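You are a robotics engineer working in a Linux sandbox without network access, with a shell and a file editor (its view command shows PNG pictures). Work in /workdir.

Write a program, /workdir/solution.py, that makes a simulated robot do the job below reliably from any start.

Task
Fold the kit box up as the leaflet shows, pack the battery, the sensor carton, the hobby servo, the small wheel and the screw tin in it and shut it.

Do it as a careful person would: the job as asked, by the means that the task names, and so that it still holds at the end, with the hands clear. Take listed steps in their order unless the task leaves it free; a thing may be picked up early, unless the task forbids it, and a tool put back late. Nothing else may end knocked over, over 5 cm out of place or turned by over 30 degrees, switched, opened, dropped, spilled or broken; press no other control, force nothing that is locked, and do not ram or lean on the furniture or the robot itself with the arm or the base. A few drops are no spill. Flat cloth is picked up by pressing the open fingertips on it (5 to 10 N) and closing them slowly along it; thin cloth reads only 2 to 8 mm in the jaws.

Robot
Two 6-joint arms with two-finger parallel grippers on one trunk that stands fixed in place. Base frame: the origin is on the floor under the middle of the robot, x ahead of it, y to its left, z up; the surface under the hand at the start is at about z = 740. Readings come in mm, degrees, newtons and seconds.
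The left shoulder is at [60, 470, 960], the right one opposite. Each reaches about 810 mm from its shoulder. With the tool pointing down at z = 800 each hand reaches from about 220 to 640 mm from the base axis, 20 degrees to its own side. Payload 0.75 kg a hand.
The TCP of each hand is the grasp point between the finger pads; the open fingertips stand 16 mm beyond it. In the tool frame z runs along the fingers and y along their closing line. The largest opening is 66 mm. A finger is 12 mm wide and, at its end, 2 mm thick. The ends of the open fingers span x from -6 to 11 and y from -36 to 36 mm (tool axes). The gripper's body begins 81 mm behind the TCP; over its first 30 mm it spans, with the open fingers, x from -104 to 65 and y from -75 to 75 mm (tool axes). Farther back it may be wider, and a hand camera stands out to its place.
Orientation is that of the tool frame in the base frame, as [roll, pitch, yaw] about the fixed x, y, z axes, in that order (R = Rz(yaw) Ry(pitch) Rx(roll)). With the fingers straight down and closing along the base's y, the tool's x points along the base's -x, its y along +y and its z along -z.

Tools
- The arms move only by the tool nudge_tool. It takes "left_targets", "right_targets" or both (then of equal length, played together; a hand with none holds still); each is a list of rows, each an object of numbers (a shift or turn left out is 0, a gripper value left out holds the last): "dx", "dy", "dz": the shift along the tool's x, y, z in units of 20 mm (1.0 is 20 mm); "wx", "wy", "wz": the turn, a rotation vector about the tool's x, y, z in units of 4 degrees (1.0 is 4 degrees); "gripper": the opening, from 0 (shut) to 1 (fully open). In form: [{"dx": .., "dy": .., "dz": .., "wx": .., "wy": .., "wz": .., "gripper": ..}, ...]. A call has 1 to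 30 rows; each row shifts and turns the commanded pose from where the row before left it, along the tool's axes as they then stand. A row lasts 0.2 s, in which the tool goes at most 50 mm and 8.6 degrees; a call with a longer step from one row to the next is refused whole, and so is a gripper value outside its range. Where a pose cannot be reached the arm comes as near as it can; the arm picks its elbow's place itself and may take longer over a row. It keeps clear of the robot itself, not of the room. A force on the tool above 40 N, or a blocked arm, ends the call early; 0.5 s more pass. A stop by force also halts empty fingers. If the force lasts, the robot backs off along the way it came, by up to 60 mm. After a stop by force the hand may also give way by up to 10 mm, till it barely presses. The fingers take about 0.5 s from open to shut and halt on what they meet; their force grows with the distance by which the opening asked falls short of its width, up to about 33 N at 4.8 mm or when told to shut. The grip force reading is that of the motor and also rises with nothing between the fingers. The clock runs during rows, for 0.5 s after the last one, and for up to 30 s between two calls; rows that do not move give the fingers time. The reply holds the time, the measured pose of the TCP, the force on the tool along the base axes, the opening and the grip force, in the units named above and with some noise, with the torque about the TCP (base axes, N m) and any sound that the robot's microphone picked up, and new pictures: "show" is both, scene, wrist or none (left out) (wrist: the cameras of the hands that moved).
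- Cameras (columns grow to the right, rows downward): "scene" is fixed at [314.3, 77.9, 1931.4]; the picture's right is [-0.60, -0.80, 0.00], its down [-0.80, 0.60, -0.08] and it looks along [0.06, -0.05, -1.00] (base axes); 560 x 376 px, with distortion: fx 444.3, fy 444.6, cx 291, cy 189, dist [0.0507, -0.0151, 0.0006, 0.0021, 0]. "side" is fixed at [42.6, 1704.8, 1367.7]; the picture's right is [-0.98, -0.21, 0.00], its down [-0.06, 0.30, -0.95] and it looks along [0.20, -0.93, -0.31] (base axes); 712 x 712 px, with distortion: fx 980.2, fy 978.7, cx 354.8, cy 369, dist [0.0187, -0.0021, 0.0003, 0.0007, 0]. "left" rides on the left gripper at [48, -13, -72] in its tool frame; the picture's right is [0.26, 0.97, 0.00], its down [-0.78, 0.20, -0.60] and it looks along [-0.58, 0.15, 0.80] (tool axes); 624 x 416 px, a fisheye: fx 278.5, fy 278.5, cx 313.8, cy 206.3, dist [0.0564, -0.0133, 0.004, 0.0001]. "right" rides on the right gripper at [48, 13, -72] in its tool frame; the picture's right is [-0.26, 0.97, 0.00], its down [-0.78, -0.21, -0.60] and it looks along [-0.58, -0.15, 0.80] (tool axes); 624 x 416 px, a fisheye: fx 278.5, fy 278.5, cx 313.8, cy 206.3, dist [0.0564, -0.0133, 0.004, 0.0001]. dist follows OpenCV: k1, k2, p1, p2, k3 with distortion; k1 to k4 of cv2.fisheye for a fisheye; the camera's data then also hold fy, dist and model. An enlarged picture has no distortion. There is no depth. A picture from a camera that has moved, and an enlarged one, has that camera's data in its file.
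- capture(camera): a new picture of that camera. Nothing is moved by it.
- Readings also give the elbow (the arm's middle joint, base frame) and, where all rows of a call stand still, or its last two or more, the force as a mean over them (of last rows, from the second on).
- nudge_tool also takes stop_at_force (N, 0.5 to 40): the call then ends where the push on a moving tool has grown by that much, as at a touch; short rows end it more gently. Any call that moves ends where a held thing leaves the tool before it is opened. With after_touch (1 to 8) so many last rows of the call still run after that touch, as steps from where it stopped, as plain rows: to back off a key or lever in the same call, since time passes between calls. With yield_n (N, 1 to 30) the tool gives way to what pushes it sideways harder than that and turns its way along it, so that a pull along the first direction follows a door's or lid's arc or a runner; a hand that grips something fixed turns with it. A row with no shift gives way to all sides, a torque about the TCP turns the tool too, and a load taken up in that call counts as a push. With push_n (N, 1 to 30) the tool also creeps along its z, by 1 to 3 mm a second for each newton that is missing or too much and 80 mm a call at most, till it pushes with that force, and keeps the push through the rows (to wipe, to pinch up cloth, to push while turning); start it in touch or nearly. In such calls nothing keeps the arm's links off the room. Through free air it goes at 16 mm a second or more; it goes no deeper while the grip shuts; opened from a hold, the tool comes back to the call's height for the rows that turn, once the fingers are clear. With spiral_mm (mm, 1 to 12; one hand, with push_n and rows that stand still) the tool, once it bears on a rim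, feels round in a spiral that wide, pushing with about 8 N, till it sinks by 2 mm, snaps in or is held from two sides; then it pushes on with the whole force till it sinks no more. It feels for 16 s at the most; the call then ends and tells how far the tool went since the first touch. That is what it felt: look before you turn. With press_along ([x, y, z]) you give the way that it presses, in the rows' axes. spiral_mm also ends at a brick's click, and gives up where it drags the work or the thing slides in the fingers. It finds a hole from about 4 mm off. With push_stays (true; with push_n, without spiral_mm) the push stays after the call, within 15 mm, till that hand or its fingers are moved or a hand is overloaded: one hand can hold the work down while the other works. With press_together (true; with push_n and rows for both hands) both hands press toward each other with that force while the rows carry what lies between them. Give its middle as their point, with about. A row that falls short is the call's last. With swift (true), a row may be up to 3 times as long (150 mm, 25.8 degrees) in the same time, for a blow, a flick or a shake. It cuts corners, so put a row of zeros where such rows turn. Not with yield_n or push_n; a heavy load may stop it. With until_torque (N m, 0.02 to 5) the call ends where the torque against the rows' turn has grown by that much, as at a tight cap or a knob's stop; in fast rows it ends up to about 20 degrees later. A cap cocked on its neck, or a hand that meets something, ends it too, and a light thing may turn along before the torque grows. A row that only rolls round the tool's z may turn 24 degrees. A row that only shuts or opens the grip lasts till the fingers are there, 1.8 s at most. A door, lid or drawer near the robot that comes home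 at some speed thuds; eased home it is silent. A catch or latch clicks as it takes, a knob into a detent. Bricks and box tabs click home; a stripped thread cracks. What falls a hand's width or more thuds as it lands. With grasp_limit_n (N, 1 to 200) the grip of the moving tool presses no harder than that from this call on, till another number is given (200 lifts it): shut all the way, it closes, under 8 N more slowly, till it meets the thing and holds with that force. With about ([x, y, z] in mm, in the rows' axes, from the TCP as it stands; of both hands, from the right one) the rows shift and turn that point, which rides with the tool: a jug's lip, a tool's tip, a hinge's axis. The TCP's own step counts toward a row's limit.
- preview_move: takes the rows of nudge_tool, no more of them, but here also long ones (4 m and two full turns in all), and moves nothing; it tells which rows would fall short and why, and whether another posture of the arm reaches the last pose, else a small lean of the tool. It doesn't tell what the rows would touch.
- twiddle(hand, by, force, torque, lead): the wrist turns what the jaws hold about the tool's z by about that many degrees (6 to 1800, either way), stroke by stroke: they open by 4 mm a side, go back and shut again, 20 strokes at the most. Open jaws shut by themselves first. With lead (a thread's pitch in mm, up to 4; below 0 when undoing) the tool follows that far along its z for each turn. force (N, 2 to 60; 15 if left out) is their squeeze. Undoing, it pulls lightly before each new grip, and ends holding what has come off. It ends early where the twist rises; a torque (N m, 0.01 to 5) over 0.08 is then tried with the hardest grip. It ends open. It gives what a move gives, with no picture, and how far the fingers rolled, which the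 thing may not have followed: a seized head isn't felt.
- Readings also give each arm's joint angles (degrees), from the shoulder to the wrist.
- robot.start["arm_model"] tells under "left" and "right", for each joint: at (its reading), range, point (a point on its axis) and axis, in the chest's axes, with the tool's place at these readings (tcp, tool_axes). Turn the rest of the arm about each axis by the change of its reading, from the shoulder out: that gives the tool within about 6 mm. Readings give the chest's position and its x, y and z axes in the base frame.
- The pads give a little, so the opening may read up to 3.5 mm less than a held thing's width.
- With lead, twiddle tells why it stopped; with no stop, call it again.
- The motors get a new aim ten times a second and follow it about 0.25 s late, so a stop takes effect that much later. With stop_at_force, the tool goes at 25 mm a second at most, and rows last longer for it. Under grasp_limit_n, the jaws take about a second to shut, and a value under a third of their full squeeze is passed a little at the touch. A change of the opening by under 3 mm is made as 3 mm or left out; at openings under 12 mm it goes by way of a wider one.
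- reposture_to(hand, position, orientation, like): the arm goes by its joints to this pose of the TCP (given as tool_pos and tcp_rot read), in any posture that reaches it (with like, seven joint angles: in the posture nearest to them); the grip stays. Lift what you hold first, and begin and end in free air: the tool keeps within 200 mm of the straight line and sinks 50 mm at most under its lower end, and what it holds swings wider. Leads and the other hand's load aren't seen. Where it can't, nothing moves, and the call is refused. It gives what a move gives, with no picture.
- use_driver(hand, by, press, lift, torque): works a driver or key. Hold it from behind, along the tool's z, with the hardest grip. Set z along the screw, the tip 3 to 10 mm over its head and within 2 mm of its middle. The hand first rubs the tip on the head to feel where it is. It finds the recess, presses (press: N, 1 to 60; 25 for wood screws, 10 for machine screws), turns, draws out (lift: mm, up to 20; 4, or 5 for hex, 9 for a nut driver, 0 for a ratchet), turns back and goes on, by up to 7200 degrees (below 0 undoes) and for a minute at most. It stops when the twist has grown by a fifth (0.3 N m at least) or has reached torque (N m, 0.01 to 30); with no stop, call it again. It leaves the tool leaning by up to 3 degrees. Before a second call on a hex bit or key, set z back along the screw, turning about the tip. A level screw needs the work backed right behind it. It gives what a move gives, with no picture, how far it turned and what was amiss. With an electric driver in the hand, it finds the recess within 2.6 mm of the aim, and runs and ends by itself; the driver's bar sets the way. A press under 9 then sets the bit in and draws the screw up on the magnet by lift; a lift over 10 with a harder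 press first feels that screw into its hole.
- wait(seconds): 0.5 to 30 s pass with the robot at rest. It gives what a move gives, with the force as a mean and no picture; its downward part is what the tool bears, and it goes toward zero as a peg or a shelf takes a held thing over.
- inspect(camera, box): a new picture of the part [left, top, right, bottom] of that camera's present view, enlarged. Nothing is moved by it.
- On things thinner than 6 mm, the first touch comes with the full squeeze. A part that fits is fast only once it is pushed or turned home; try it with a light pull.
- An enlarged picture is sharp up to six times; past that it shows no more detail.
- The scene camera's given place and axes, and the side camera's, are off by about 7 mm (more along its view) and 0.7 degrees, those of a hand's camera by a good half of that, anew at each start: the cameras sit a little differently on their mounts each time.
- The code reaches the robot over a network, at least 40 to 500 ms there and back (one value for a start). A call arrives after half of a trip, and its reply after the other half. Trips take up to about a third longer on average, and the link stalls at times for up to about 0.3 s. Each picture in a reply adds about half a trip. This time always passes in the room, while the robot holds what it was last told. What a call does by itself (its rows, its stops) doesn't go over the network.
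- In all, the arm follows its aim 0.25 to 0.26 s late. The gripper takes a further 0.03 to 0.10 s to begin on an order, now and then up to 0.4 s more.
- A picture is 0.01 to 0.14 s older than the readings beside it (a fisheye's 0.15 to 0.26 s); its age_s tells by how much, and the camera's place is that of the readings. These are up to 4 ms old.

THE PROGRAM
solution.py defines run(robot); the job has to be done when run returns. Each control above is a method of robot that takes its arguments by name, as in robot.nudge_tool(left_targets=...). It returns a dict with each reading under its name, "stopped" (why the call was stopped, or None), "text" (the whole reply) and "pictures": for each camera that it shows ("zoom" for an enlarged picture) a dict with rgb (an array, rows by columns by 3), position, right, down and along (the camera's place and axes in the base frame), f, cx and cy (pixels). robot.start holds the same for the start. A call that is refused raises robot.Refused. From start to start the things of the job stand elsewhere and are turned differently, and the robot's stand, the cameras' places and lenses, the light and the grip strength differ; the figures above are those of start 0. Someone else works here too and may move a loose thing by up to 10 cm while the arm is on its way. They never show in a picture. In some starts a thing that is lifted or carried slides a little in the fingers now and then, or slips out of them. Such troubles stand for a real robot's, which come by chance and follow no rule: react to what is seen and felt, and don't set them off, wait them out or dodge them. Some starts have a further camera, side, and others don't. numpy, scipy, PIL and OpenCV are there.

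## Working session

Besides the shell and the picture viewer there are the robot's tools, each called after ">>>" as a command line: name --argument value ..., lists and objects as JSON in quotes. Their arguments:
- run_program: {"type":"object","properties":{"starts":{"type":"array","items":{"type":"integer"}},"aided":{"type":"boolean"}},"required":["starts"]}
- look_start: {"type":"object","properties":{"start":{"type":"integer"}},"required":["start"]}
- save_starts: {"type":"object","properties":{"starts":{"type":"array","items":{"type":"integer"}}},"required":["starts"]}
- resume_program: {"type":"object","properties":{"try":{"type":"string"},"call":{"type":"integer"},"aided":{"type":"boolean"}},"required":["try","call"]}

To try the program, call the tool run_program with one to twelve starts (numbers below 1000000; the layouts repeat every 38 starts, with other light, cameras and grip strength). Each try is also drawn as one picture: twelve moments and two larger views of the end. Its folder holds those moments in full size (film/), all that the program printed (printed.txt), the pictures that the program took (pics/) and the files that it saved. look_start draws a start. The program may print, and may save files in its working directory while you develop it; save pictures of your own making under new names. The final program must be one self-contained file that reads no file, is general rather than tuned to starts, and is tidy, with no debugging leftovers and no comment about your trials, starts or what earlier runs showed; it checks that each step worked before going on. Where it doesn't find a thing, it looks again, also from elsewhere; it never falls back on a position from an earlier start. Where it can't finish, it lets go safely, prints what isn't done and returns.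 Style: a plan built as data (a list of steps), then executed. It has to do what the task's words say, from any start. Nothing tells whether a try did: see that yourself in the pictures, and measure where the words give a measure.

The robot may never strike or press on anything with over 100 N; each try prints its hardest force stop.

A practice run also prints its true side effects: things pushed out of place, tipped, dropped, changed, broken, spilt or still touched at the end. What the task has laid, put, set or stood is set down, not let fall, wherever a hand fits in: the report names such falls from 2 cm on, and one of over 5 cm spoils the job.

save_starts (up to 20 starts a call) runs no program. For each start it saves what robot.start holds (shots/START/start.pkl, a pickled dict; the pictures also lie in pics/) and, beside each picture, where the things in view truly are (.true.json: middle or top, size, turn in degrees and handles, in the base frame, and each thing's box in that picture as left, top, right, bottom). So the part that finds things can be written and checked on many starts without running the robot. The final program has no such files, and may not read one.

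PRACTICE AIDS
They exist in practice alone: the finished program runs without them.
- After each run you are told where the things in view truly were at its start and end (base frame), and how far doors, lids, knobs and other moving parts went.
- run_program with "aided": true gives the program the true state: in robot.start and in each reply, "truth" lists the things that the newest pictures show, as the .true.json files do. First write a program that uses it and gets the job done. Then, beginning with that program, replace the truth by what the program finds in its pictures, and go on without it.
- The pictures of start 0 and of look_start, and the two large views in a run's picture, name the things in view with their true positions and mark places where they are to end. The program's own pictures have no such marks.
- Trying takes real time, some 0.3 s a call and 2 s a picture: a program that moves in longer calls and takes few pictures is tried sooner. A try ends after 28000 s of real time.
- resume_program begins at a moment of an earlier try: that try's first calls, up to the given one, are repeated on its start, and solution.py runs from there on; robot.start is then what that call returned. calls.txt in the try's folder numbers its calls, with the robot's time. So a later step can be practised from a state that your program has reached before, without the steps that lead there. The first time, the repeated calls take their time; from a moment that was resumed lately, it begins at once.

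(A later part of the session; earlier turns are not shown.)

```bash
cd /workdir && cat src/a_geom.py src/b_arm.py
```

```text
import numpy as np
import cv2
from scipy.optimize import least_squares
from scipy.spatial.transform import Rotation

TABLE = 740.0
X, Y, Z = np.eye(3)


class Failed(Exception):
    """A step did not work and could not be put right."""


def vec(*a):
    return np.array(a, float)


def unit(v):
    v = np.asarray(v, float)
    return v / (np.linalg.norm(v, axis=-1, keepdims=True) + 1e-12)


def rot(w):
    """Rotation matrix of a rotation vector in degrees."""
    return cv2.Rodrigues(np.radians(np.asarray(w, float)))[0]


def rotvec(R):
    return Rotation.from_matrix(R).as_rotvec(degrees=True)


def nearest_rotation(A):
    u, _, v = np.linalg.svd(np.asarray(A, float))
    return u @ v


def sind(a):
    return np.sin(np.radians(a))


def cosd(a):
    return np.cos(np.radians(a))


def wrap(a, period=360.0):
    return (a + period / 2) % period - period / 2


def aim(fingers, camera):
    """Tool axes with the fingers along one direction and the camera on the side of another."""
    z = unit(fingers)
    x = unit(camera - np.dot(camera, z) * z)
    return np.column_stack([x, np.cross(z, x), z])


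# ---------------------------------------------------------------- the arms

JOINTS = [0, 1, 3, 4, 5, 6]
TIP = vec(3.3, 0, 16.5)                        # middle of the shut fingertips, tool axes
OPENING = 66.0
LINK_KG = vec(.8, .35, .4, .12, .65)
SAG = vec(0, .155, .125, .5, .3, 0)            # degrees that a joint gives per N m of weight
BAND = vec(.08, .08, .25, .14, .2, .14)        # degrees that a joint trails its aim ...
BAND_LOAD = vec(0, .09, .055, 0, 0, 0)         # ... and more per N m that it bears
GIVE = vec(.78, .18, .23, .65, .3, 3.)         # degrees per N m of push


class Way:
    """A point of a path: fingertip place, tool axes, opening (mm) and push (N)."""

    def __init__(self, p, R, grip=None, push=(0, 0, 0), step=None, dwell=0):
        self.p, self.R, self.grip, self.push = np.array(p, float), R, grip, np.array(push, float)
        self.step, self.dwell = step, dwell


class Arm:
    """Kinematics of one arm, as the motors read it and as calibrated against the blank."""

    def __init__(self, name, start):
        self.name = name
        self.side = 1 if name == 'left' else -1
        model = start['arm_model'][name]
        chest, axes = np.array(start['chest position']), np.array(start['chest axes']).T
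        self.home = np.array(model['at'])[JOINTS]
        self.limits = np.array(model['range'])[JOINTS]
        self.points = np.array(model['point'])[JOINTS] @ axes.T + chest
        self.axes = unit(np.array(model['axis'])[JOINTS] @ axes.T)
        self.tool = axes @ nearest_rotation(np.array(model['tool_axes']).T)
        self.tip0 = axes @ model['tcp'] + chest + self.tool @ TIP
        self.offset, self.droop, self.shift = np.zeros(6), np.zeros(6), np.zeros(3)
        self.mount, self.nudge = np.zeros(6), np.zeros(3)
        self.read(start)
        self.aimed = self.q + self.lead(self.q, np.zeros(6))
        self.trend = np.zeros(6)
        self.push = np.zeros(3)
        self.grip = self.width
        self.goal = self.pose()

    def chain(self, q):
        """Fingertip, tool axes, and a point and the direction of each joint's axis."""
        R, t, P, A = np.eye(3), np.zeros(3), np.empty((6, 3)), np.empty((6, 3))
        for i in range(6):
            P[i], A[i] = R @ self.points[i] + t, R @ self.axes[i]
            D = rot(A[i] * (q[i] - self.home[i]))
            R, t = D @ R, D @ (t - P[i]) + P[i]
        return R @ self.tip0 + t, R @ self.tool, P, A

    def weight(self, q):
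        """Torque of the arm's own weight on each joint, N m."""
        p, R, P, A = self.chain(q)
        mids = np.vstack([(P[1:5] + P[2:6]) / 2, p + R @ vec(-18, 0, -116)])
        borne = np.triu(np.ones((6, 5)), -1) * LINK_KG * 9.81e-3
        arm = (borne[:, :, None] * (mids[None] - P[:, None])).sum(1)
        return A[:, 1] * arm[:, 0] - A[:, 0] * arm[:, 1]

    def fk(self, q, true=True):
        if not true:
            return self.chain(q)[:2]
        p, R = self.chain(q + self.offset + self.droop * self.weight(q))[:2]
        return p + self.shift + self.nudge, R

    def ik(self, p, R, q, true=True):
        """Joint angles for a pose, found from q on; None if it is out of reach."""
        q = np.array(q, float)
        for _ in range(25):
            p0, R0 = self.fk(q, true)
            miss = np.r_[p - p0, np.radians(rotvec(R @ R0.T)) * 200]
            if np.abs(miss).max() < .03:
                return q
            tip, _, P, A = self.chain(q)
            J = np.r_[np.cross(A, tip - P).T, A.T * 200]
            step = np.degrees(J.T @ np.linalg.solve(J @ J.T + np.eye(6), miss))
            q += step * min(1, 25 / np.abs(step).max())
        return None

    def lead(self, q, trend, push=np.zeros(3)):
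        """How far the aim must lie beyond q to make up for weight, friction and a push."""
        load = self.weight(q)
        tip, _, P, A = self.chain(q)
        torque = np.cross(A, tip - P) @ push / 1000
        return -SAG * load + (BAND + BAND_LOAD * np.abs(load)) * trend + GIVE * torque

    def give(self):
        """How far the fingertips yield to a force: a matrix in mm per N."""
        tip, _, P, A = self.chain(self.q)
        J = np.cross(A, tip - P)
        return J.T @ (np.radians(GIVE)[:, None] * J) / 1000

    def read(self, reply):
        R = Rotation.from_euler('xyz', reply[self.name + '_tcp_rot'], degrees=True).as_matrix()
        self.reading = np.array(reply[self.name + '_tool_pos'], float), R
        q = np.array(reply[self.name + '_joint angles'])[JOINTS]
        fine = self.ik(self.reading[0] + R @ TIP, R, q, true=False)
        self.q = fine if fine is not None and np.abs(fine - q).max() < 1.5 else q
        self.width = reply[self.name + '_gripper_width']
        self.force = np.array(reply.get(self.name + '_mean force', reply[self.name + '_force']), float)

    def pose(self):
        return self.fk(self.q)

    def tip(self):
        return self.pose()[0]

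    def stations(self, ways, step):
        """Cuts a path into rows: joint angles, opening and push for each."""
        (p0, R0), q, grip, push = self.pose(), self.q, self.grip, self.push
        out = []
        for way in ways:
            turn = rotvec(way.R @ R0.T)
            stride = way.step or step
            n = int(np.ceil(max(np.linalg.norm(way.p - p0) / stride,
                                np.linalg.norm(turn) / min(6.5, stride * .6), 1e-3)))
            grip = grip if way.grip is None else way.grip
            for t in np.arange(1, n + 1) / n:
                nxt = self.ik(p0 + t * (way.p - p0), rot(turn * t) @ R0, q)
                if nxt is None or not self.allowed(nxt) or np.abs(nxt - q).max() > 30:
                    raise Failed('the %s arm cannot reach %s' % (self.name, np.round(way.p)))
                q = nxt
                out.append((q, grip, push + t * (way.push - push)))
            out += [out[-1]] * way.dwell
            p0, R0, push = way.p, way.R, way.push
        return out

    def allowed(self, q):
        return bool(np.all(q > self.limits[:, 0] + 3) and np.all(q < self.limits[:, 1] - 3))

    def row_to(self, aimed, grip):
        """The row that takes the commanded pose to these joint angles, or as far as a row goes."""
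        (p0, R0), (p1, R1) = self.fk(self.aimed, False), self.fk(aimed, False)
        shift, turn = R0.T @ (p1 - R1 @ TIP - p0 + R0 @ TIP), rotvec(R0.T @ R1)
        over = max(np.linalg.norm(shift) / 49, np.linalg.norm(turn) / 8.4)
        if over > 1:
            return self.row_to(self.aimed + (aimed - self.aimed) * .95 / over, grip)
        self.aimed, self.grip = aimed, grip
        values = np.r_[shift / 20, turn / 4, np.clip(grip / OPENING, 0, 1)]
        return dict(zip(('dx', 'dy', 'dz', 'wx', 'wy', 'wz', 'gripper'), map(float, values)))


class Hands:
    """Moves the two arms along paths of their true fingertips."""

    def __init__(self, robot):
        self.robot = robot
        self.left, self.right = Arm('left', robot.start), Arm('right', robot.start)
        self.arms = self.left, self.right
        self.reply = robot.start

    def call(self, tool, **args):
        reply = getattr(self.robot, tool)(**args)
        if 'left_tool_pos' in reply:
            self.reply = reply
            for arm in self.arms:
                arm.read(reply)
        return reply

    def play(self, tracks, **options):
        """Plays lists of stations. True if all rows ran."""
        n = max(map(len, tracks.values()))
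        last = {arm: arm.q for arm in tracks}
        for first in range(0, n, 30):
            rows = {}
            for arm, track in tracks.items():
                rows[arm.name + '_targets'] = mine = []
                for i in range(first, min(n, first + 30)):
                    q, grip, arm.push = track[min(i, len(track) - 1)]
                    arm.trend = np.clip(arm.trend + (q - last[arm]) / .1, -1, 1)
                    mine.append(arm.row_to(q + arm.lead(q, arm.trend, arm.push), grip))
                    last[arm] = q
            extra = {k: v for k, v in options.items() if k != 'show' or first + 30 >= n}
            reply = self.call('nudge_tool', **rows, **extra)
            if reply['stopped'] or any('out of reach' in key for key in reply):
                for arm in tracks:
                    arm.trend, arm.push = np.zeros(6), np.zeros(3)
                    arm.aimed = arm.q + arm.lead(arm.q, arm.trend)
                return False
        return True

    def move(self, paths, step=30, brace=None, **options):
        """paths: for each arm a Way or a list of them; step: mm a row; brace: a hand that pushes against them."""
        paths = {arm: ways if isinstance(ways, list) else [ways] for arm, ways in paths.items()}
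        tracks = {arm: arm.stations(ways, step) for arm, ways in paths.items()}
        if brace:
            track, = tracks.values()
            tracks[brace] = [(brace.q, brace.grip, vec(*-.6 * push[:2], brace.push[2])) for _, _, push in track]
        for arm, ways in paths.items():
            arm.goal = ways[-1].p, ways[-1].R
        return self.play(tracks, **options)

    def settle(self, *arms, within=1.0):
        """Takes out what is left between free hands and their goals."""
        for _ in range(3):
            rows = {}
            for arm in arms:
                miss = arm.ik(*arm.goal, arm.q)
                if miss is None or np.linalg.norm(arm.goal[0] - arm.tip()) < within:
                    continue
                want, miss = miss, miss - arm.q
                far = np.abs(miss) > .06
                same = np.sign(miss) == np.sign(arm.trend)
                arm.trend = np.where(far, np.sign(miss), arm.trend)
                aimed = np.where(same, arm.aimed + miss, want + arm.lead(want, arm.trend))
                rows[arm.name + '_targets'] = [arm.row_to(np.where(far, aimed, arm.aimed), arm.grip), {'dx': 0.}]
            if not rows:
                return
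            self.call('nudge_tool', **rows)

    def swing(self, arm, p, R, like):
        """Goes by the joints to a pose in the posture near 'like'; the commanded pose is then exactly known."""
        q = arm.ik(p, R, like)
        if q is None or not arm.allowed(q):
            raise Failed('the %s arm cannot reach %s' % (arm.name, np.round(p)))
        arm.trend, arm.push = np.sign(q - arm.q), np.zeros(3)
        aimed = q + arm.lead(q, arm.trend)
        tip, axes = arm.fk(aimed, False)
        self.call('reposture_to', hand=arm.name, position=list(map(float, tip - axes @ TIP)),
                  orientation=list(map(float, Rotation.from_matrix(axes).as_euler('xyz', degrees=True))),
                  like=list(map(float, np.insert(aimed, 2, 0))))
        arm.aimed, arm.goal = aimed, (np.array(p, float), R)
```

View /workdir/tmp/a.png

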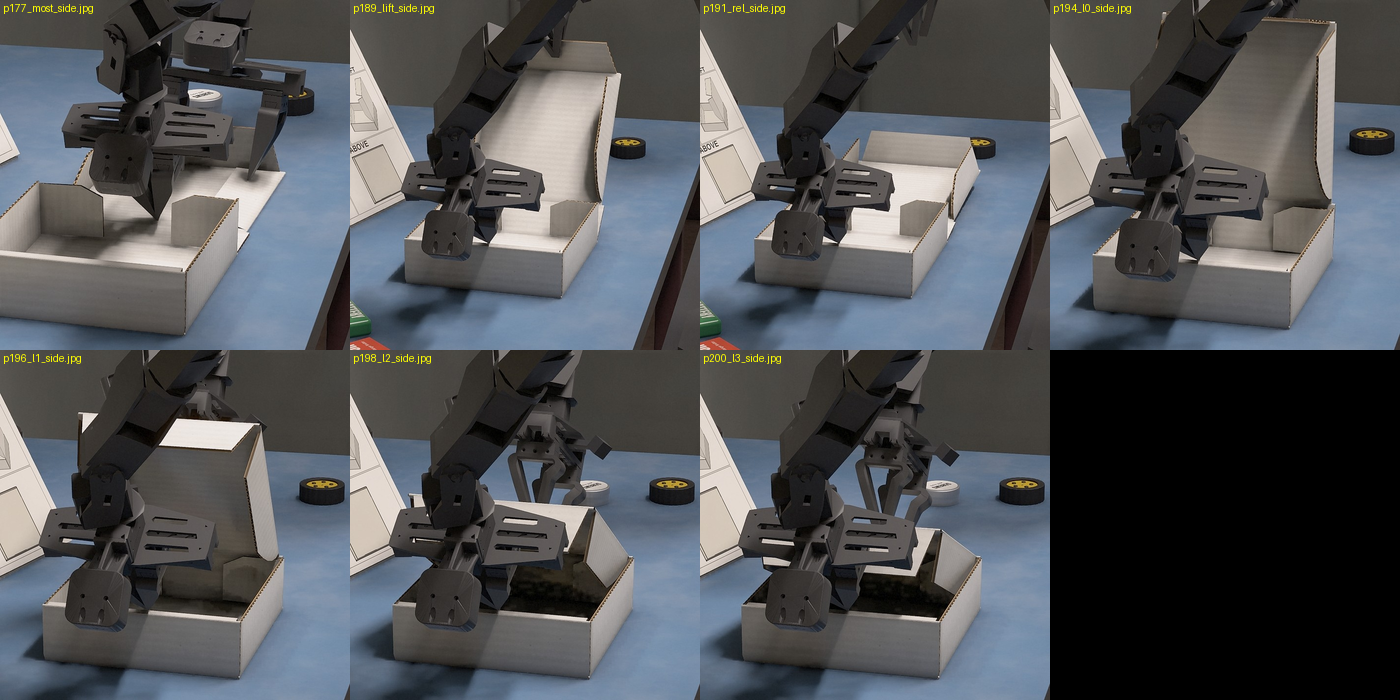

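```bash
cd /workdir && cat src/c_cam.py src/d_box.py src/e_track.py
```

```text
# ---------------------------------------------------------------- pictures

class View:
    """One picture with its lens and its place; p and R may be replaced by better values."""

    def __init__(self, pic):
        self.p = np.array(pic['position'], float)
        self.R = nearest_rotation(np.column_stack([pic['right'], pic['down'], pic['along']]))
        self.f, self.c = vec(pic['f'], pic.get('fy', pic['f'])), vec(pic['cx'], pic['cy'])
        self.model, self.k = pic.get('model'), pic.get('dist')
        self.rgb = cv2.GaussianBlur(pic['rgb'].astype(np.float32), (0, 0), .7)
        self.size = vec(*pic['rgb'].shape[1::-1])
        red, blue = self.rgb[..., 0], self.rgb[..., 2]
        self.red, self.blueness = red.copy(), (blue - red) / (blue + red + 20)
        dark = (self.rgb.max(2) < .3 * np.percentile(red, 97)) & (blue < 1.25 * red + 4)
        dark = cv2.morphologyEx(dark.astype(np.float32), cv2.MORPH_OPEN, np.ones((9, 9)))
        self.hidden = cv2.dilate(dark, np.ones((11, 11)))
        self.arm = None

    def lens(self, Q):
        """Pixels of points given in the camera's axes."""
        k = self.k
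        if self.model == 'fisheye':
            r = np.hypot(Q[..., 0], Q[..., 1]) + 1e-9
            t = np.arctan2(r, Q[..., 2])
            m = Q[..., :2] * (t * np.polyval([k[3], k[2], k[1], k[0], 1], t * t) / r)[..., None]
        else:
            m = Q[..., :2] / np.maximum(Q[..., 2:], 1e-6)
            if self.model:
                x, y = m[..., 0], m[..., 1]
                r2 = np.minimum(x * x + y * y, 2)
                g = np.polyval([k[4], k[1], k[0], 1], r2)
                m = np.stack([x * g + 2 * k[2] * x * y + k[3] * (r2 + 2 * x * x),
                              y * g + 2 * k[3] * x * y + k[2] * (r2 + 2 * y * y)], -1)
        return m * self.f + self.c

    def project(self, P):
        return self.lens((P - self.p) @ self.R)

    def rays(self, uv):
        uv = np.array(uv, float).reshape(-1, 2)
        m = (uv - self.c) / self.f
        if self.model == 'fisheye':
            d, k = np.linalg.norm(m, axis=1) + 1e-9, self.k
            t = d
            for _ in range(8):
                t = d / np.polyval([k[3], k[2], k[1], k[0], 1], t * t)
            return np.c_[m * (np.sin(t) / d)[:, None], np.cos(t)] @ self.R.T
        Q = np.c_[m, np.ones(len(m))]
        for _ in range(6):
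            Q[:, :2] += (uv - self.lens(Q)) / self.f
        return unit(Q) @ self.R.T

    def on_level(self, uv, z):
        d = self.rays(uv)
        return self.p + d * ((z - self.p[2]) / np.minimum(d[:, 2], -1e-3))[:, None]

    def inside(self, uv, rim=3):
        return np.all((uv > rim) & (uv < self.size - 1 - rim), axis=-1)

    def sample(self, image, uv):
        flat = uv.reshape(len(uv), -1, 2).astype(np.float32)
        out = cv2.remap(image, flat[..., 0], flat[..., 1], cv2.INTER_LINEAR, borderValue=0)
        return out.reshape(uv.shape[:-1] + image.shape[2:])

    def ride_on(self, arm):
        """Notes the arm's state and the camera's given place in the tool's axes."""
        tcp, R = arm.reading
        self.arm, self.q, self.width = arm, arm.q.copy(), arm.width
        self.seat = R.T @ (self.p - tcp) - TIP, R.T @ self.R
        self.place()
        return self

    def in_tool(self, mount):
        D = rot(mount[3:])
        return D @ self.seat[0] + mount[:3], D @ self.seat[1]

    def place(self):
        (p, R), (cp, cR) = self.arm.fk(self.q), self.in_tool(self.arm.mount)
        self.p, self.R = p + R @ cp, R @ cR

    def across(self, P, along, outward):
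        """Pixels of edge points and the picture's direction across the edge, pointing outward."""
        u = self.project(P)
        t = self.project(P + along * .5) - u
        n = unit(np.c_[t[:, 1], -t[:, 0]])
        return u, n * np.sign(((self.project(P + outward * .5) - u) * n).sum(1))[:, None]


def card_edges(view, u, n, reach):
    """Looks across each edge point for the step from white card to blue table."""
    s = np.arange(-reach - 4, reach + 4.1, .5)
    uv = u[:, None] + s[None, :, None] * n[:, None]
    red, blue = view.sample(view.red, uv), view.sample(view.blueness, uv)
    i, k = np.arange(8, len(s) - 8), np.arange(len(u))
    before, step, after = (red[:, i - 2 + d] - red[:, i + 2 + d] for d in (-1, 0, 1))
    good = ((np.maximum(blue[:, i + 5], blue[:, i + 8]) > blue[:, i - 6] + .1) & (red[:, i - 6] > 50)
            & (step > .12 * red[:, i - 6]) & (step >= before) & (step >= after))
    score = np.where(good, np.log(np.maximum(step, 1)) - np.abs(s[i]) / reach, -9)
    j = score.argmax(1)
    a, b, c = before[k, j], step[k, j], after[k, j]
    off = s[i[j]] + .25 * (c - a) / np.maximum(2 * b - a - c, 1e-3)
    return (score[k, j] > -9) & view.inside(u), u + off[:, None] * n


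def finger_lines(width):
    """Points, directions and inner points of the fingers' silhouette near their tips (from TIP)."""
    P, T, inner = [], [], []
    for s in (1, -1):
        near, far, back = (vec(x, s * (width / 2 + e), 16.88) for x, e in ((8.2, .12), (-1.54, .12), (8.2, 2.55)))
        for a, b, parts in ((near, far, np.linspace(.2, .8, 5)),
                            (far, far + 40 * vec(-.35, s * .09, -1), np.linspace(.08, 1, 10)),
                            (back, back + 30 * vec(.21, s * .42, -1), np.linspace(.1, 1, 10))):
            for t in parts:
                P.append(a + t * (b - a))
                T.append(unit(b - a))
                inner.append(vec(0, s * (width / 2 + 3), 0))
    return np.array(P) - TIP, np.array(T), np.array(inner) - TIP


def fit_mount(views):
    """How a hand's camera sits on its mount, from the outline of the open fingers."""
    def pixels(view, mount, P):
        p, R = view.in_tool(mount)
        return view.lens((P - p) @ R)

    mount = np.zeros(6)
    for reach in (25, 25, 15, 8, 4, 3):
        found = []
        for view in views:
            P, T, inner = finger_lines(view.width)
            u = pixels(view, mount, P)
            t = pixels(view, mount, P + T) - u
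            n = unit(np.c_[t[:, 1], -t[:, 0]])
            n *= np.sign(((u - pixels(view, mount, inner)) * n).sum(1))[:, None]
            s = np.arange(-reach - 3, reach + 3.1, .5)
            light = view.sample(view.rgb, u[:, None] + s[None, :, None] * n[:, None]).max(2)
            i, k, root = np.arange(6, len(s) - 6), np.arange(len(u)), np.sqrt(light)
            step = np.where(light[:, i - 5] < 90, root[:, i + 2] - root[:, i - 2], 0)
            j = step.argmax(1)
            slope = np.stack([light[k, i[j] + d + 1] - light[k, i[j] + d - 1] for d in range(-4, 5)], 1).clip(0)
            off = s[i[j]] + .5 * (slope @ np.arange(-4, 5)) / (slope.sum(1) + 1e-6)
            good = step[k, j] > 1.5
            found.append((view, P[good], (u + off[:, None] * n)[good], n[good]))

        def misses(m):
            edge = [((pixels(v, m, P) - u) * n).sum(1) / max(.4, reach / 6) for v, P, u, n in found]
            return np.r_[np.concatenate(edge) / np.sqrt(len(views)), m[:3] / 6, m[3:] / .4]

        mount = least_squares(misses, mount, loss='soft_l1', f_scale=.5).x
    return mount


# ---------------------------------------------------------------- the kit box
# Box axes: origin on the table under the floor's middle, y toward the lid, z up.

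CARD = 2.8
SIDE, END, EAR, WALL = 91.6, 96.6, 93.2, 53.0
ROLL, LID_END, WING = 156.3, 332.4, 87.0


def mirrored(half):
    return np.array(list(half) + [(-x, y) for x, y in half[::-1]], float)


def make_panels():
    """name: (parent, point on the crease, direction away from it, outline when flat)."""
    panels = {
        'floor': (None, None, None, mirrored([(SIDE, -END), (SIDE, END)])),
        'front': ('floor', (0, -END), (0, -1), mirrored([(92.3, -END - WALL), (92.3, -101.7), (90.8, -END)])),
        'top': ('front', (0, -END - WALL), (0, -1), mirrored([(87.9, -ROLL), (88.3, -END - WALL)])),
        'inner': ('top', (0, -ROLL), (0, -1), mirrored(
            [(33, -206.4), (35.7, -209.4), (65.7, -209.4), (68.5, -206.4), (84.9, -206.4), (87.9, -ROLL)])),
        'back': ('floor', (0, END), (0, 1), mirrored([(90.8, END), (90.8, END + WALL)])),
        'lid': ('back', (0, END + WALL), (0, 1), mirrored([(WING, END + WALL), (WING, LID_END)])),
        'flap': ('lid', (0, LID_END), (0, 1), mirrored([(81.6, LID_END), (69.7, 375.8)]))}
    ear = np.array([(94.5, EAR), (141.6, EAR), (141.6, 132), (131.5, 152.4), (94.5, 152.4)])
    wall = np.array([(SIDE, -EAR), (143.3, -EAR), (143.3, EAR), (SIDE, EAR)])
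    wing = np.array([(WING, 155.8), (95, 157.6), (103, 162.8), (113, 173.4), (122.3, 187.5), (131, 204.8),
                     (131.4, 307.4), (WING, 325)])
    for s in (1, -1):
        panels['side', s] = 'floor', (s * SIDE, 0), (s, 0), (wall * (s, 1))[::s]
        panels['front ear', s] = ('side', s), (0, -EAR), (0, -1), (ear * (s, -1))[::-s]
        panels['back ear', s] = ('side', s), (0, EAR), (0, 1), (ear * (s, 1))[::s]
        panels['wing', s] = 'lid', (s * WING, 0), (s, 0), (wing * (s, 1))[::s]
    return panels


PANELS = make_panels()
SLOTS = [np.array([(x - 18.5, -92), (x - 18.5, -87.2), (x + 18.5, -87.2), (x + 18.5, -92)]) for x in (50.1, -50.1)]


def in_outline(outline, xy):
    """Which of the points lie inside a polygon."""
    a, b = outline[:, None], np.roll(outline, -1, 0)[:, None]
    spans = (a[..., 1] > xy[:, 1]) != (b[..., 1] > xy[:, 1])
    at = a[..., 0] + (xy[:, 1] - a[..., 1]) * (b[..., 0] - a[..., 0]) / (b[..., 1] - a[..., 1] + 1e-9)
    return (spans & (xy[:, 0] < at)).sum(0) % 2 == 1


def edge_points(outline, step=5.0):
    """Points along an outline with their outward directions."""
    P, N = [], []
    for a, b in zip(outline, np.roll(outline, -1, 0)):
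        length = np.linalg.norm(b - a)
        if length > 9:
            t = (b - a) / length
            for s in np.linspace(3, length - 3, max(1, int(length / step))):
                P.append(a + s * t)
                N.append((t[1], -t[0]))
    return np.array(P), np.array(N)


def blank_rim():
    """Points on the upper rim of the flat blank where the table shows beside it."""
    P, N = map(np.vstack, zip(*[edge_points(o) for o in [p[3] for p in PANELS.values()] + SLOTS]))
    free = ~np.any([in_outline(p[3], P + 4 * N) for p in PANELS.values()], 0)
    free |= np.any([in_outline(o, P + N) for o in SLOTS], 0)
    return np.c_[P, np.full(len(P), CARD)][free], np.c_[N, np.zeros(len(N))][free]


RIM, RIM_OUT = blank_rim()


class Box:
    """Where the box lies and how far each crease is folded."""

    def __init__(self, x, y, yaw):
        self.at = vec(x, y, yaw)
        self.fold = {name: 0.0 for name in PANELS}

    @property
    def R(self):
        return rot(Z * self.at[2])

    @property
    def origin(self):
        return vec(self.at[0], self.at[1], TABLE)

    def point(self, *p):
        return np.asarray(p[0] if len(p) == 1 else p, float) @ self.R.T + self.origin

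    def local(self, P):
        return (P - self.origin) @ self.R

    def frames(self, fold=None):
        """For each panel the turn and shift from its flat place to its folded one, in box axes."""
        fold, out = {**self.fold, **(fold or {})}, {}
        for name, (parent, crease, away, _) in PANELS.items():
            if parent is None:
                out[name] = np.eye(3), np.zeros(3)
                continue
            R, t = out[parent]
            D, pivot = rot(vec(away[1], -away[0], 0) * fold[name]), vec(*crease, CARD / 2)
            out[name] = R @ D, R @ (pivot - D @ pivot) + t
        return out


def find_blank(view, cell=4.0):
    """The flat blank in a picture from above, by matching its shape with what is not table."""
    xs, ys = np.arange(-150, 1000, cell), np.arange(-700, 700, cell)
    grid = np.stack(np.broadcast_arrays(xs[:, None], ys[None], TABLE + CARD), -1)
    uv = view.project(grid)
    rgb, blue = view.sample(view.rgb, uv), view.sample(view.blueness, uv)
    on_top = (grid[..., 0] > 230) & (grid[..., 0] < 700) & (np.abs(grid[..., 1]) < 550) & (rgb.max(2) > 25)
    split = np.mean(np.percentile(blue[on_top], [12, 75]))
    table = (blue > split) & (rgb[..., 2] > rgb[..., 1])
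    near = cv2.blur(rgb[..., 2] * table, (61, 61)) / (cv2.blur(table.astype(np.float32), (61, 61)) + 1e-3)
    white = ~table & (rgb.min(2) > .6 * rgb.max(2)) & (rgb.max(2) > near)
    shown = (white.astype(np.float32) - table).astype(np.float32)
    half, best = int(330 / cell), (-np.inf,)
    for yaw in np.arange(0, 360, 2.):
        R, shape = rot(Z * yaw)[:2, :2], np.zeros((2 * half + 1,) * 2, np.uint8)
        for panel in PANELS.values():
            corners = ((panel[3] - (0, 83)) @ R.T / cell + half)[:, ::-1]
            cv2.fillPoly(shape, [np.round(corners * 16).astype(np.int32)], 1, shift=4)
        ring = cv2.dilate(shape, np.ones((9, 9), np.uint8)) - shape
        core = cv2.erode(shape, np.ones((9, 9), np.uint8))
        pattern = shape - .8 * core - ring.astype(np.float32)
        score = cv2.matchTemplate(shown, pattern.astype(np.float32), cv2.TM_CCORR) / np.abs(pattern).sum()
        i, j = np.unravel_index(score.argmax(), score.shape)
        if score[i, j] > best[0]:
            best = score[i, j], vec(xs[i + half], ys[j + half]) - R @ (0, 83), yaw
    return Box(*best[1], best[2]), best[0]


class Sight:
    """A camera's place in box axes as found from edge points, and how sure it is."""

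    def __init__(self, view, box, P, u, n):
        self.view, self.count = view, len(P)
        self.p, self.R = box.local(view.p), box.R.T @ view.R

        def edge(x):
            return ((view.lens((P - self.p - x[:3]) @ (rot(x[3:]) @ self.R)) - u) * n).sum(1)

        J = np.column_stack([edge(e * .01) - edge(e * 0) for e in np.eye(6)]) / .01
        doubt = np.linalg.inv(J.T @ J + 1e-3 * np.eye(6)) + np.diag([.7 ** 2] * 3 + [.2 ** 2] * 3)
        self.weights = np.linalg.cholesky(np.linalg.inv(doubt)).T

    def miss(self, box):
        self.view.place()
        return np.r_[box.local(self.view.p) - self.p, rotvec(box.R.T @ self.view.R @ self.R.T)]


def fit_view(view, box, reaches, spread):
    """Moves a view until the flat blank's rim lies on the picture's; returns the edge points found."""
    P, N = box.point(RIM), RIM_OUT @ box.R.T
    p0, R0, x = view.p, view.R, np.zeros(6)
    pivot = p0 if view.arm is None else view.arm.fk(view.q)[0]

    def put(x):
        view.p, view.R = pivot + rot(x[3:]) @ (p0 - pivot) + x[:3], rot(x[3:]) @ R0

    def misses(x):
        put(x)
        edge = ((view.project(P[good]) - u[good]) * n[good]).sum(1)
        return np.r_[edge / max(.4, reach / 5), x[:3] / spread[0], x[3:] / spread[1]]

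    for reach in reaches:
        guess, n = view.across(P, np.cross(N, Z), N)
        good, u = card_edges(view, guess, n, reach)
        x = least_squares(misses, x, loss='cauchy', x_scale=[1, 1, 1, .3, .3, .3]).x
        put(x)
    good &= np.abs(((view.project(P) - u) * n).sum(1)) < .8
    return Sight(view, box, RIM[good], u[good], n[good])


def calibrate(box, sights):
    """Fits the arms' joint offsets and the blank's place to what the hands' cameras saw of it."""
    arms = list({sight.view.arm: None for sight in sights})
    at0, mounts = box.at.copy(), [arm.mount.copy() for arm in arms]
    spread = np.r_[[1.2, 1.2, 1.2, 2.5, 2.5, 2.5], [.1, .25, .5, .5], [1.5] * 3, [.7] * 3, [.3] * 3]

    def misses(x):
        box.at = at0 + x[:3]
        for arm, mount, y in zip(arms, mounts, x[3:].reshape(-1, 19)):
            arm.offset, arm.droop, arm.shift, arm.mount = y[:6], np.r_[0, y[6:10], 0], y[10:13], mount + y[13:]
        return np.concatenate([x / np.r_[30, 30, 2, np.tile(spread, len(arms))]]
                              + [sight.weights @ sight.miss(box) for sight in sights])

    fit = least_squares(misses, np.zeros(3 + 19 * len(arms)), loss='soft_l1', f_scale=2, max_nfev=15)
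    return np.sqrt(np.mean(misses(fit.x)[len(fit.x):] ** 2))


def panel_rims():
    """Points along every panel's outline, flat: panel's number, place, outward direction, whether it is a cut."""
    index, P, N = [], [], []
    for i, (name, panel) in enumerate(PANELS.items()):
        for outline in [panel[3]] + (SLOTS if name == 'floor' else []):
            p, n = edge_points(outline)
            index, P, N = index + [i] * len(p), P + list(p), N + list(n)
    P, N = np.array(P), np.array(N)
    cut = ~np.any([in_outline(p[3], P + .5 * N) for p in PANELS.values()], 0)
    cut |= np.any([in_outline(o, P + .5 * N) for o in SLOTS], 0)
    return np.array(index), np.c_[P, np.full(len(P), CARD / 2)], np.c_[N, np.zeros(len(N))], cut


RIM_PANEL, RIM_AT, RIM_AWAY, RIM_CUT = panel_rims()


def placed(box):
    """Turn and shift of every panel in the base frame."""
    R, t = map(np.array, zip(*box.frames().values()))
    return box.R @ R, box.point(t)


def first_hit(frames, eye, rays):
    """How far each ray goes before it meets card."""
    best = np.full(len(rays), np.inf)
    for R, t, panel in zip(*frames, PANELS.values()):
        o, d = (eye - t) @ R, rays @ R
        with np.errstate(divide='ignore', invalid='ignore'):
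            far = np.nan_to_num((CARD / 2 - o[2]) / d[:, 2], posinf=-1, neginf=-1)
        hit = (far > 0) & in_outline(panel[3], o[:2] + d[:, :2] * far[:, None])
        best = np.where(hit, np.minimum(best, far), best)
    return best


def visible_rims(view, box):
    """The rim points that should show as an edge of a white face: numbers, flat places, pixels, normals."""
    frames = placed(box)
    R, t = frames[0][RIM_PANEL], frames[1][RIM_PANEL]
    mid, away, normal = np.einsum('nij,nj->ni', R, RIM_AT) + t, np.einsum('nij,nj->ni', R, RIM_AWAY), R[:, :, 2]
    facing = (unit(view.p - mid) * normal).sum(1)
    flat = RIM_AT + np.sign(facing)[:, None] * Z * CARD / 2
    P = np.einsum('nij,nj->ni', R, flat) + t
    u, n = view.across(P, np.cross(away, normal), away)
    keep = np.flatnonzero(view.inside(u) & (np.abs(facing) > .12) & (unit(P - view.p) @ view.R[:, 2] > .2))
    P, u, n = P[keep], u[keep], n[keep]
    far = np.linalg.norm(P - view.p, axis=1)
    cut_face = ((view.project(2 * mid[keep] - P) - u) * n).sum(1) * RIM_CUT[keep]
    clear = first_hit(frames, view.p, view.rays(u - 3 * n)) > far - 3 - 2 / np.abs(facing[keep]) - far * .015
    table = np.isinf(first_hit(frames, view.p, view.rays(u + (2 + cut_face.clip(0))[:, None] * n)))
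    good = clear & (table | (cut_face > 1.2)) & (view.sample(view.hidden, u) < .5)
    return keep[good], flat[keep][good], u[good], n[good]


def white_edges(view, u, n, reach):
    """Looks across each point for the nearest strong fall from white card to anything darker."""
    s = np.arange(-reach - 3, reach + 3.1, .5)
    uv = u[:, None] + s[None, :, None] * n[:, None]
    red, hidden = view.sample(view.red, uv), view.sample(view.hidden, uv)
    i, k = np.arange(6, len(s) - 6), np.arange(len(u))
    before, step, after = (red[:, i - 2 + d] - red[:, i + 2 + d] for d in (-1, 0, 1))
    share = step / (red[:, i - 4] + 15)
    good = (share > .13) & (step >= before) & (step >= after) & (hidden[:, i] < .5) & view.inside(uv[:, i])
    score = np.where(good, np.log(share.clip(.01, .3)) - np.abs(s[i]) / reach, -9)
    j = score.argmax(1)
    a, b, c = before[k, j], step[k, j], after[k, j]
    off = s[i[j]] + .25 * (c - a) / np.maximum(2 * b - a - c, 1e-3)
    return score[k, j] > -9, u + off[:, None] * n


def track(box, views, creases=(), reaches=(24, 14, 8, 4, 2.5)):
    """Fits the box's place and these creases' angles to the pictures; returns, by panel, rim points met and sought."""
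    at0, fold0, eyes = box.at.copy(), [box.fold[c] for c in creases], [(v.p, v.R) for v in views]
    spread = np.r_[20, 20, 5, np.full(len(creases), 20), np.tile([.5, .5, .5, .2, .2, .2], len(views))]
    x = np.zeros(len(spread))

    def put(x):
        box.at = at0 + x[:3]
        box.fold.update(zip(creases, fold0 + x[3:3 + len(creases)]))
        for view, (p, R), y in zip(views, eyes, x[3 + len(creases):].reshape(-1, 6)):
            view.p, view.R = p + y[:3], rot(y[3:]) @ R

    def edges():
        R, t = placed(box)
        return np.concatenate([((v.project(np.einsum('nij,nj->ni', R[i], flat) + t[i]) - u) * n).sum(1)
                               for v, i, flat, u, n in found])

    def misses(x):
        put(x)
        return np.r_[edges() / max(.7, reach / 5), 3 * x / spread]

    for reach in reaches:
        found, sought = [], np.zeros(len(PANELS))
        for view in views:
            keep, flat, guess, n = visible_rims(view, box)
            if len(keep):
                good, u = white_edges(view, guess, n, reach)
                found.append((view, RIM_PANEL[keep][good], flat[good], u[good], n[good]))
                sought += np.bincount(RIM_PANEL[keep], minlength=len(PANELS))
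        if not found:
            return {name: (0, 0) for name in PANELS}
        x = least_squares(misses, x, loss='cauchy', x_scale=np.minimum(spread, 1), max_nfev=8).x
        put(x)
    met = np.bincount(np.concatenate([f[1] for f in found])[np.abs(edges()) < 1.2], minlength=len(PANELS))
    return dict(zip(PANELS, zip(met, sought)))
```

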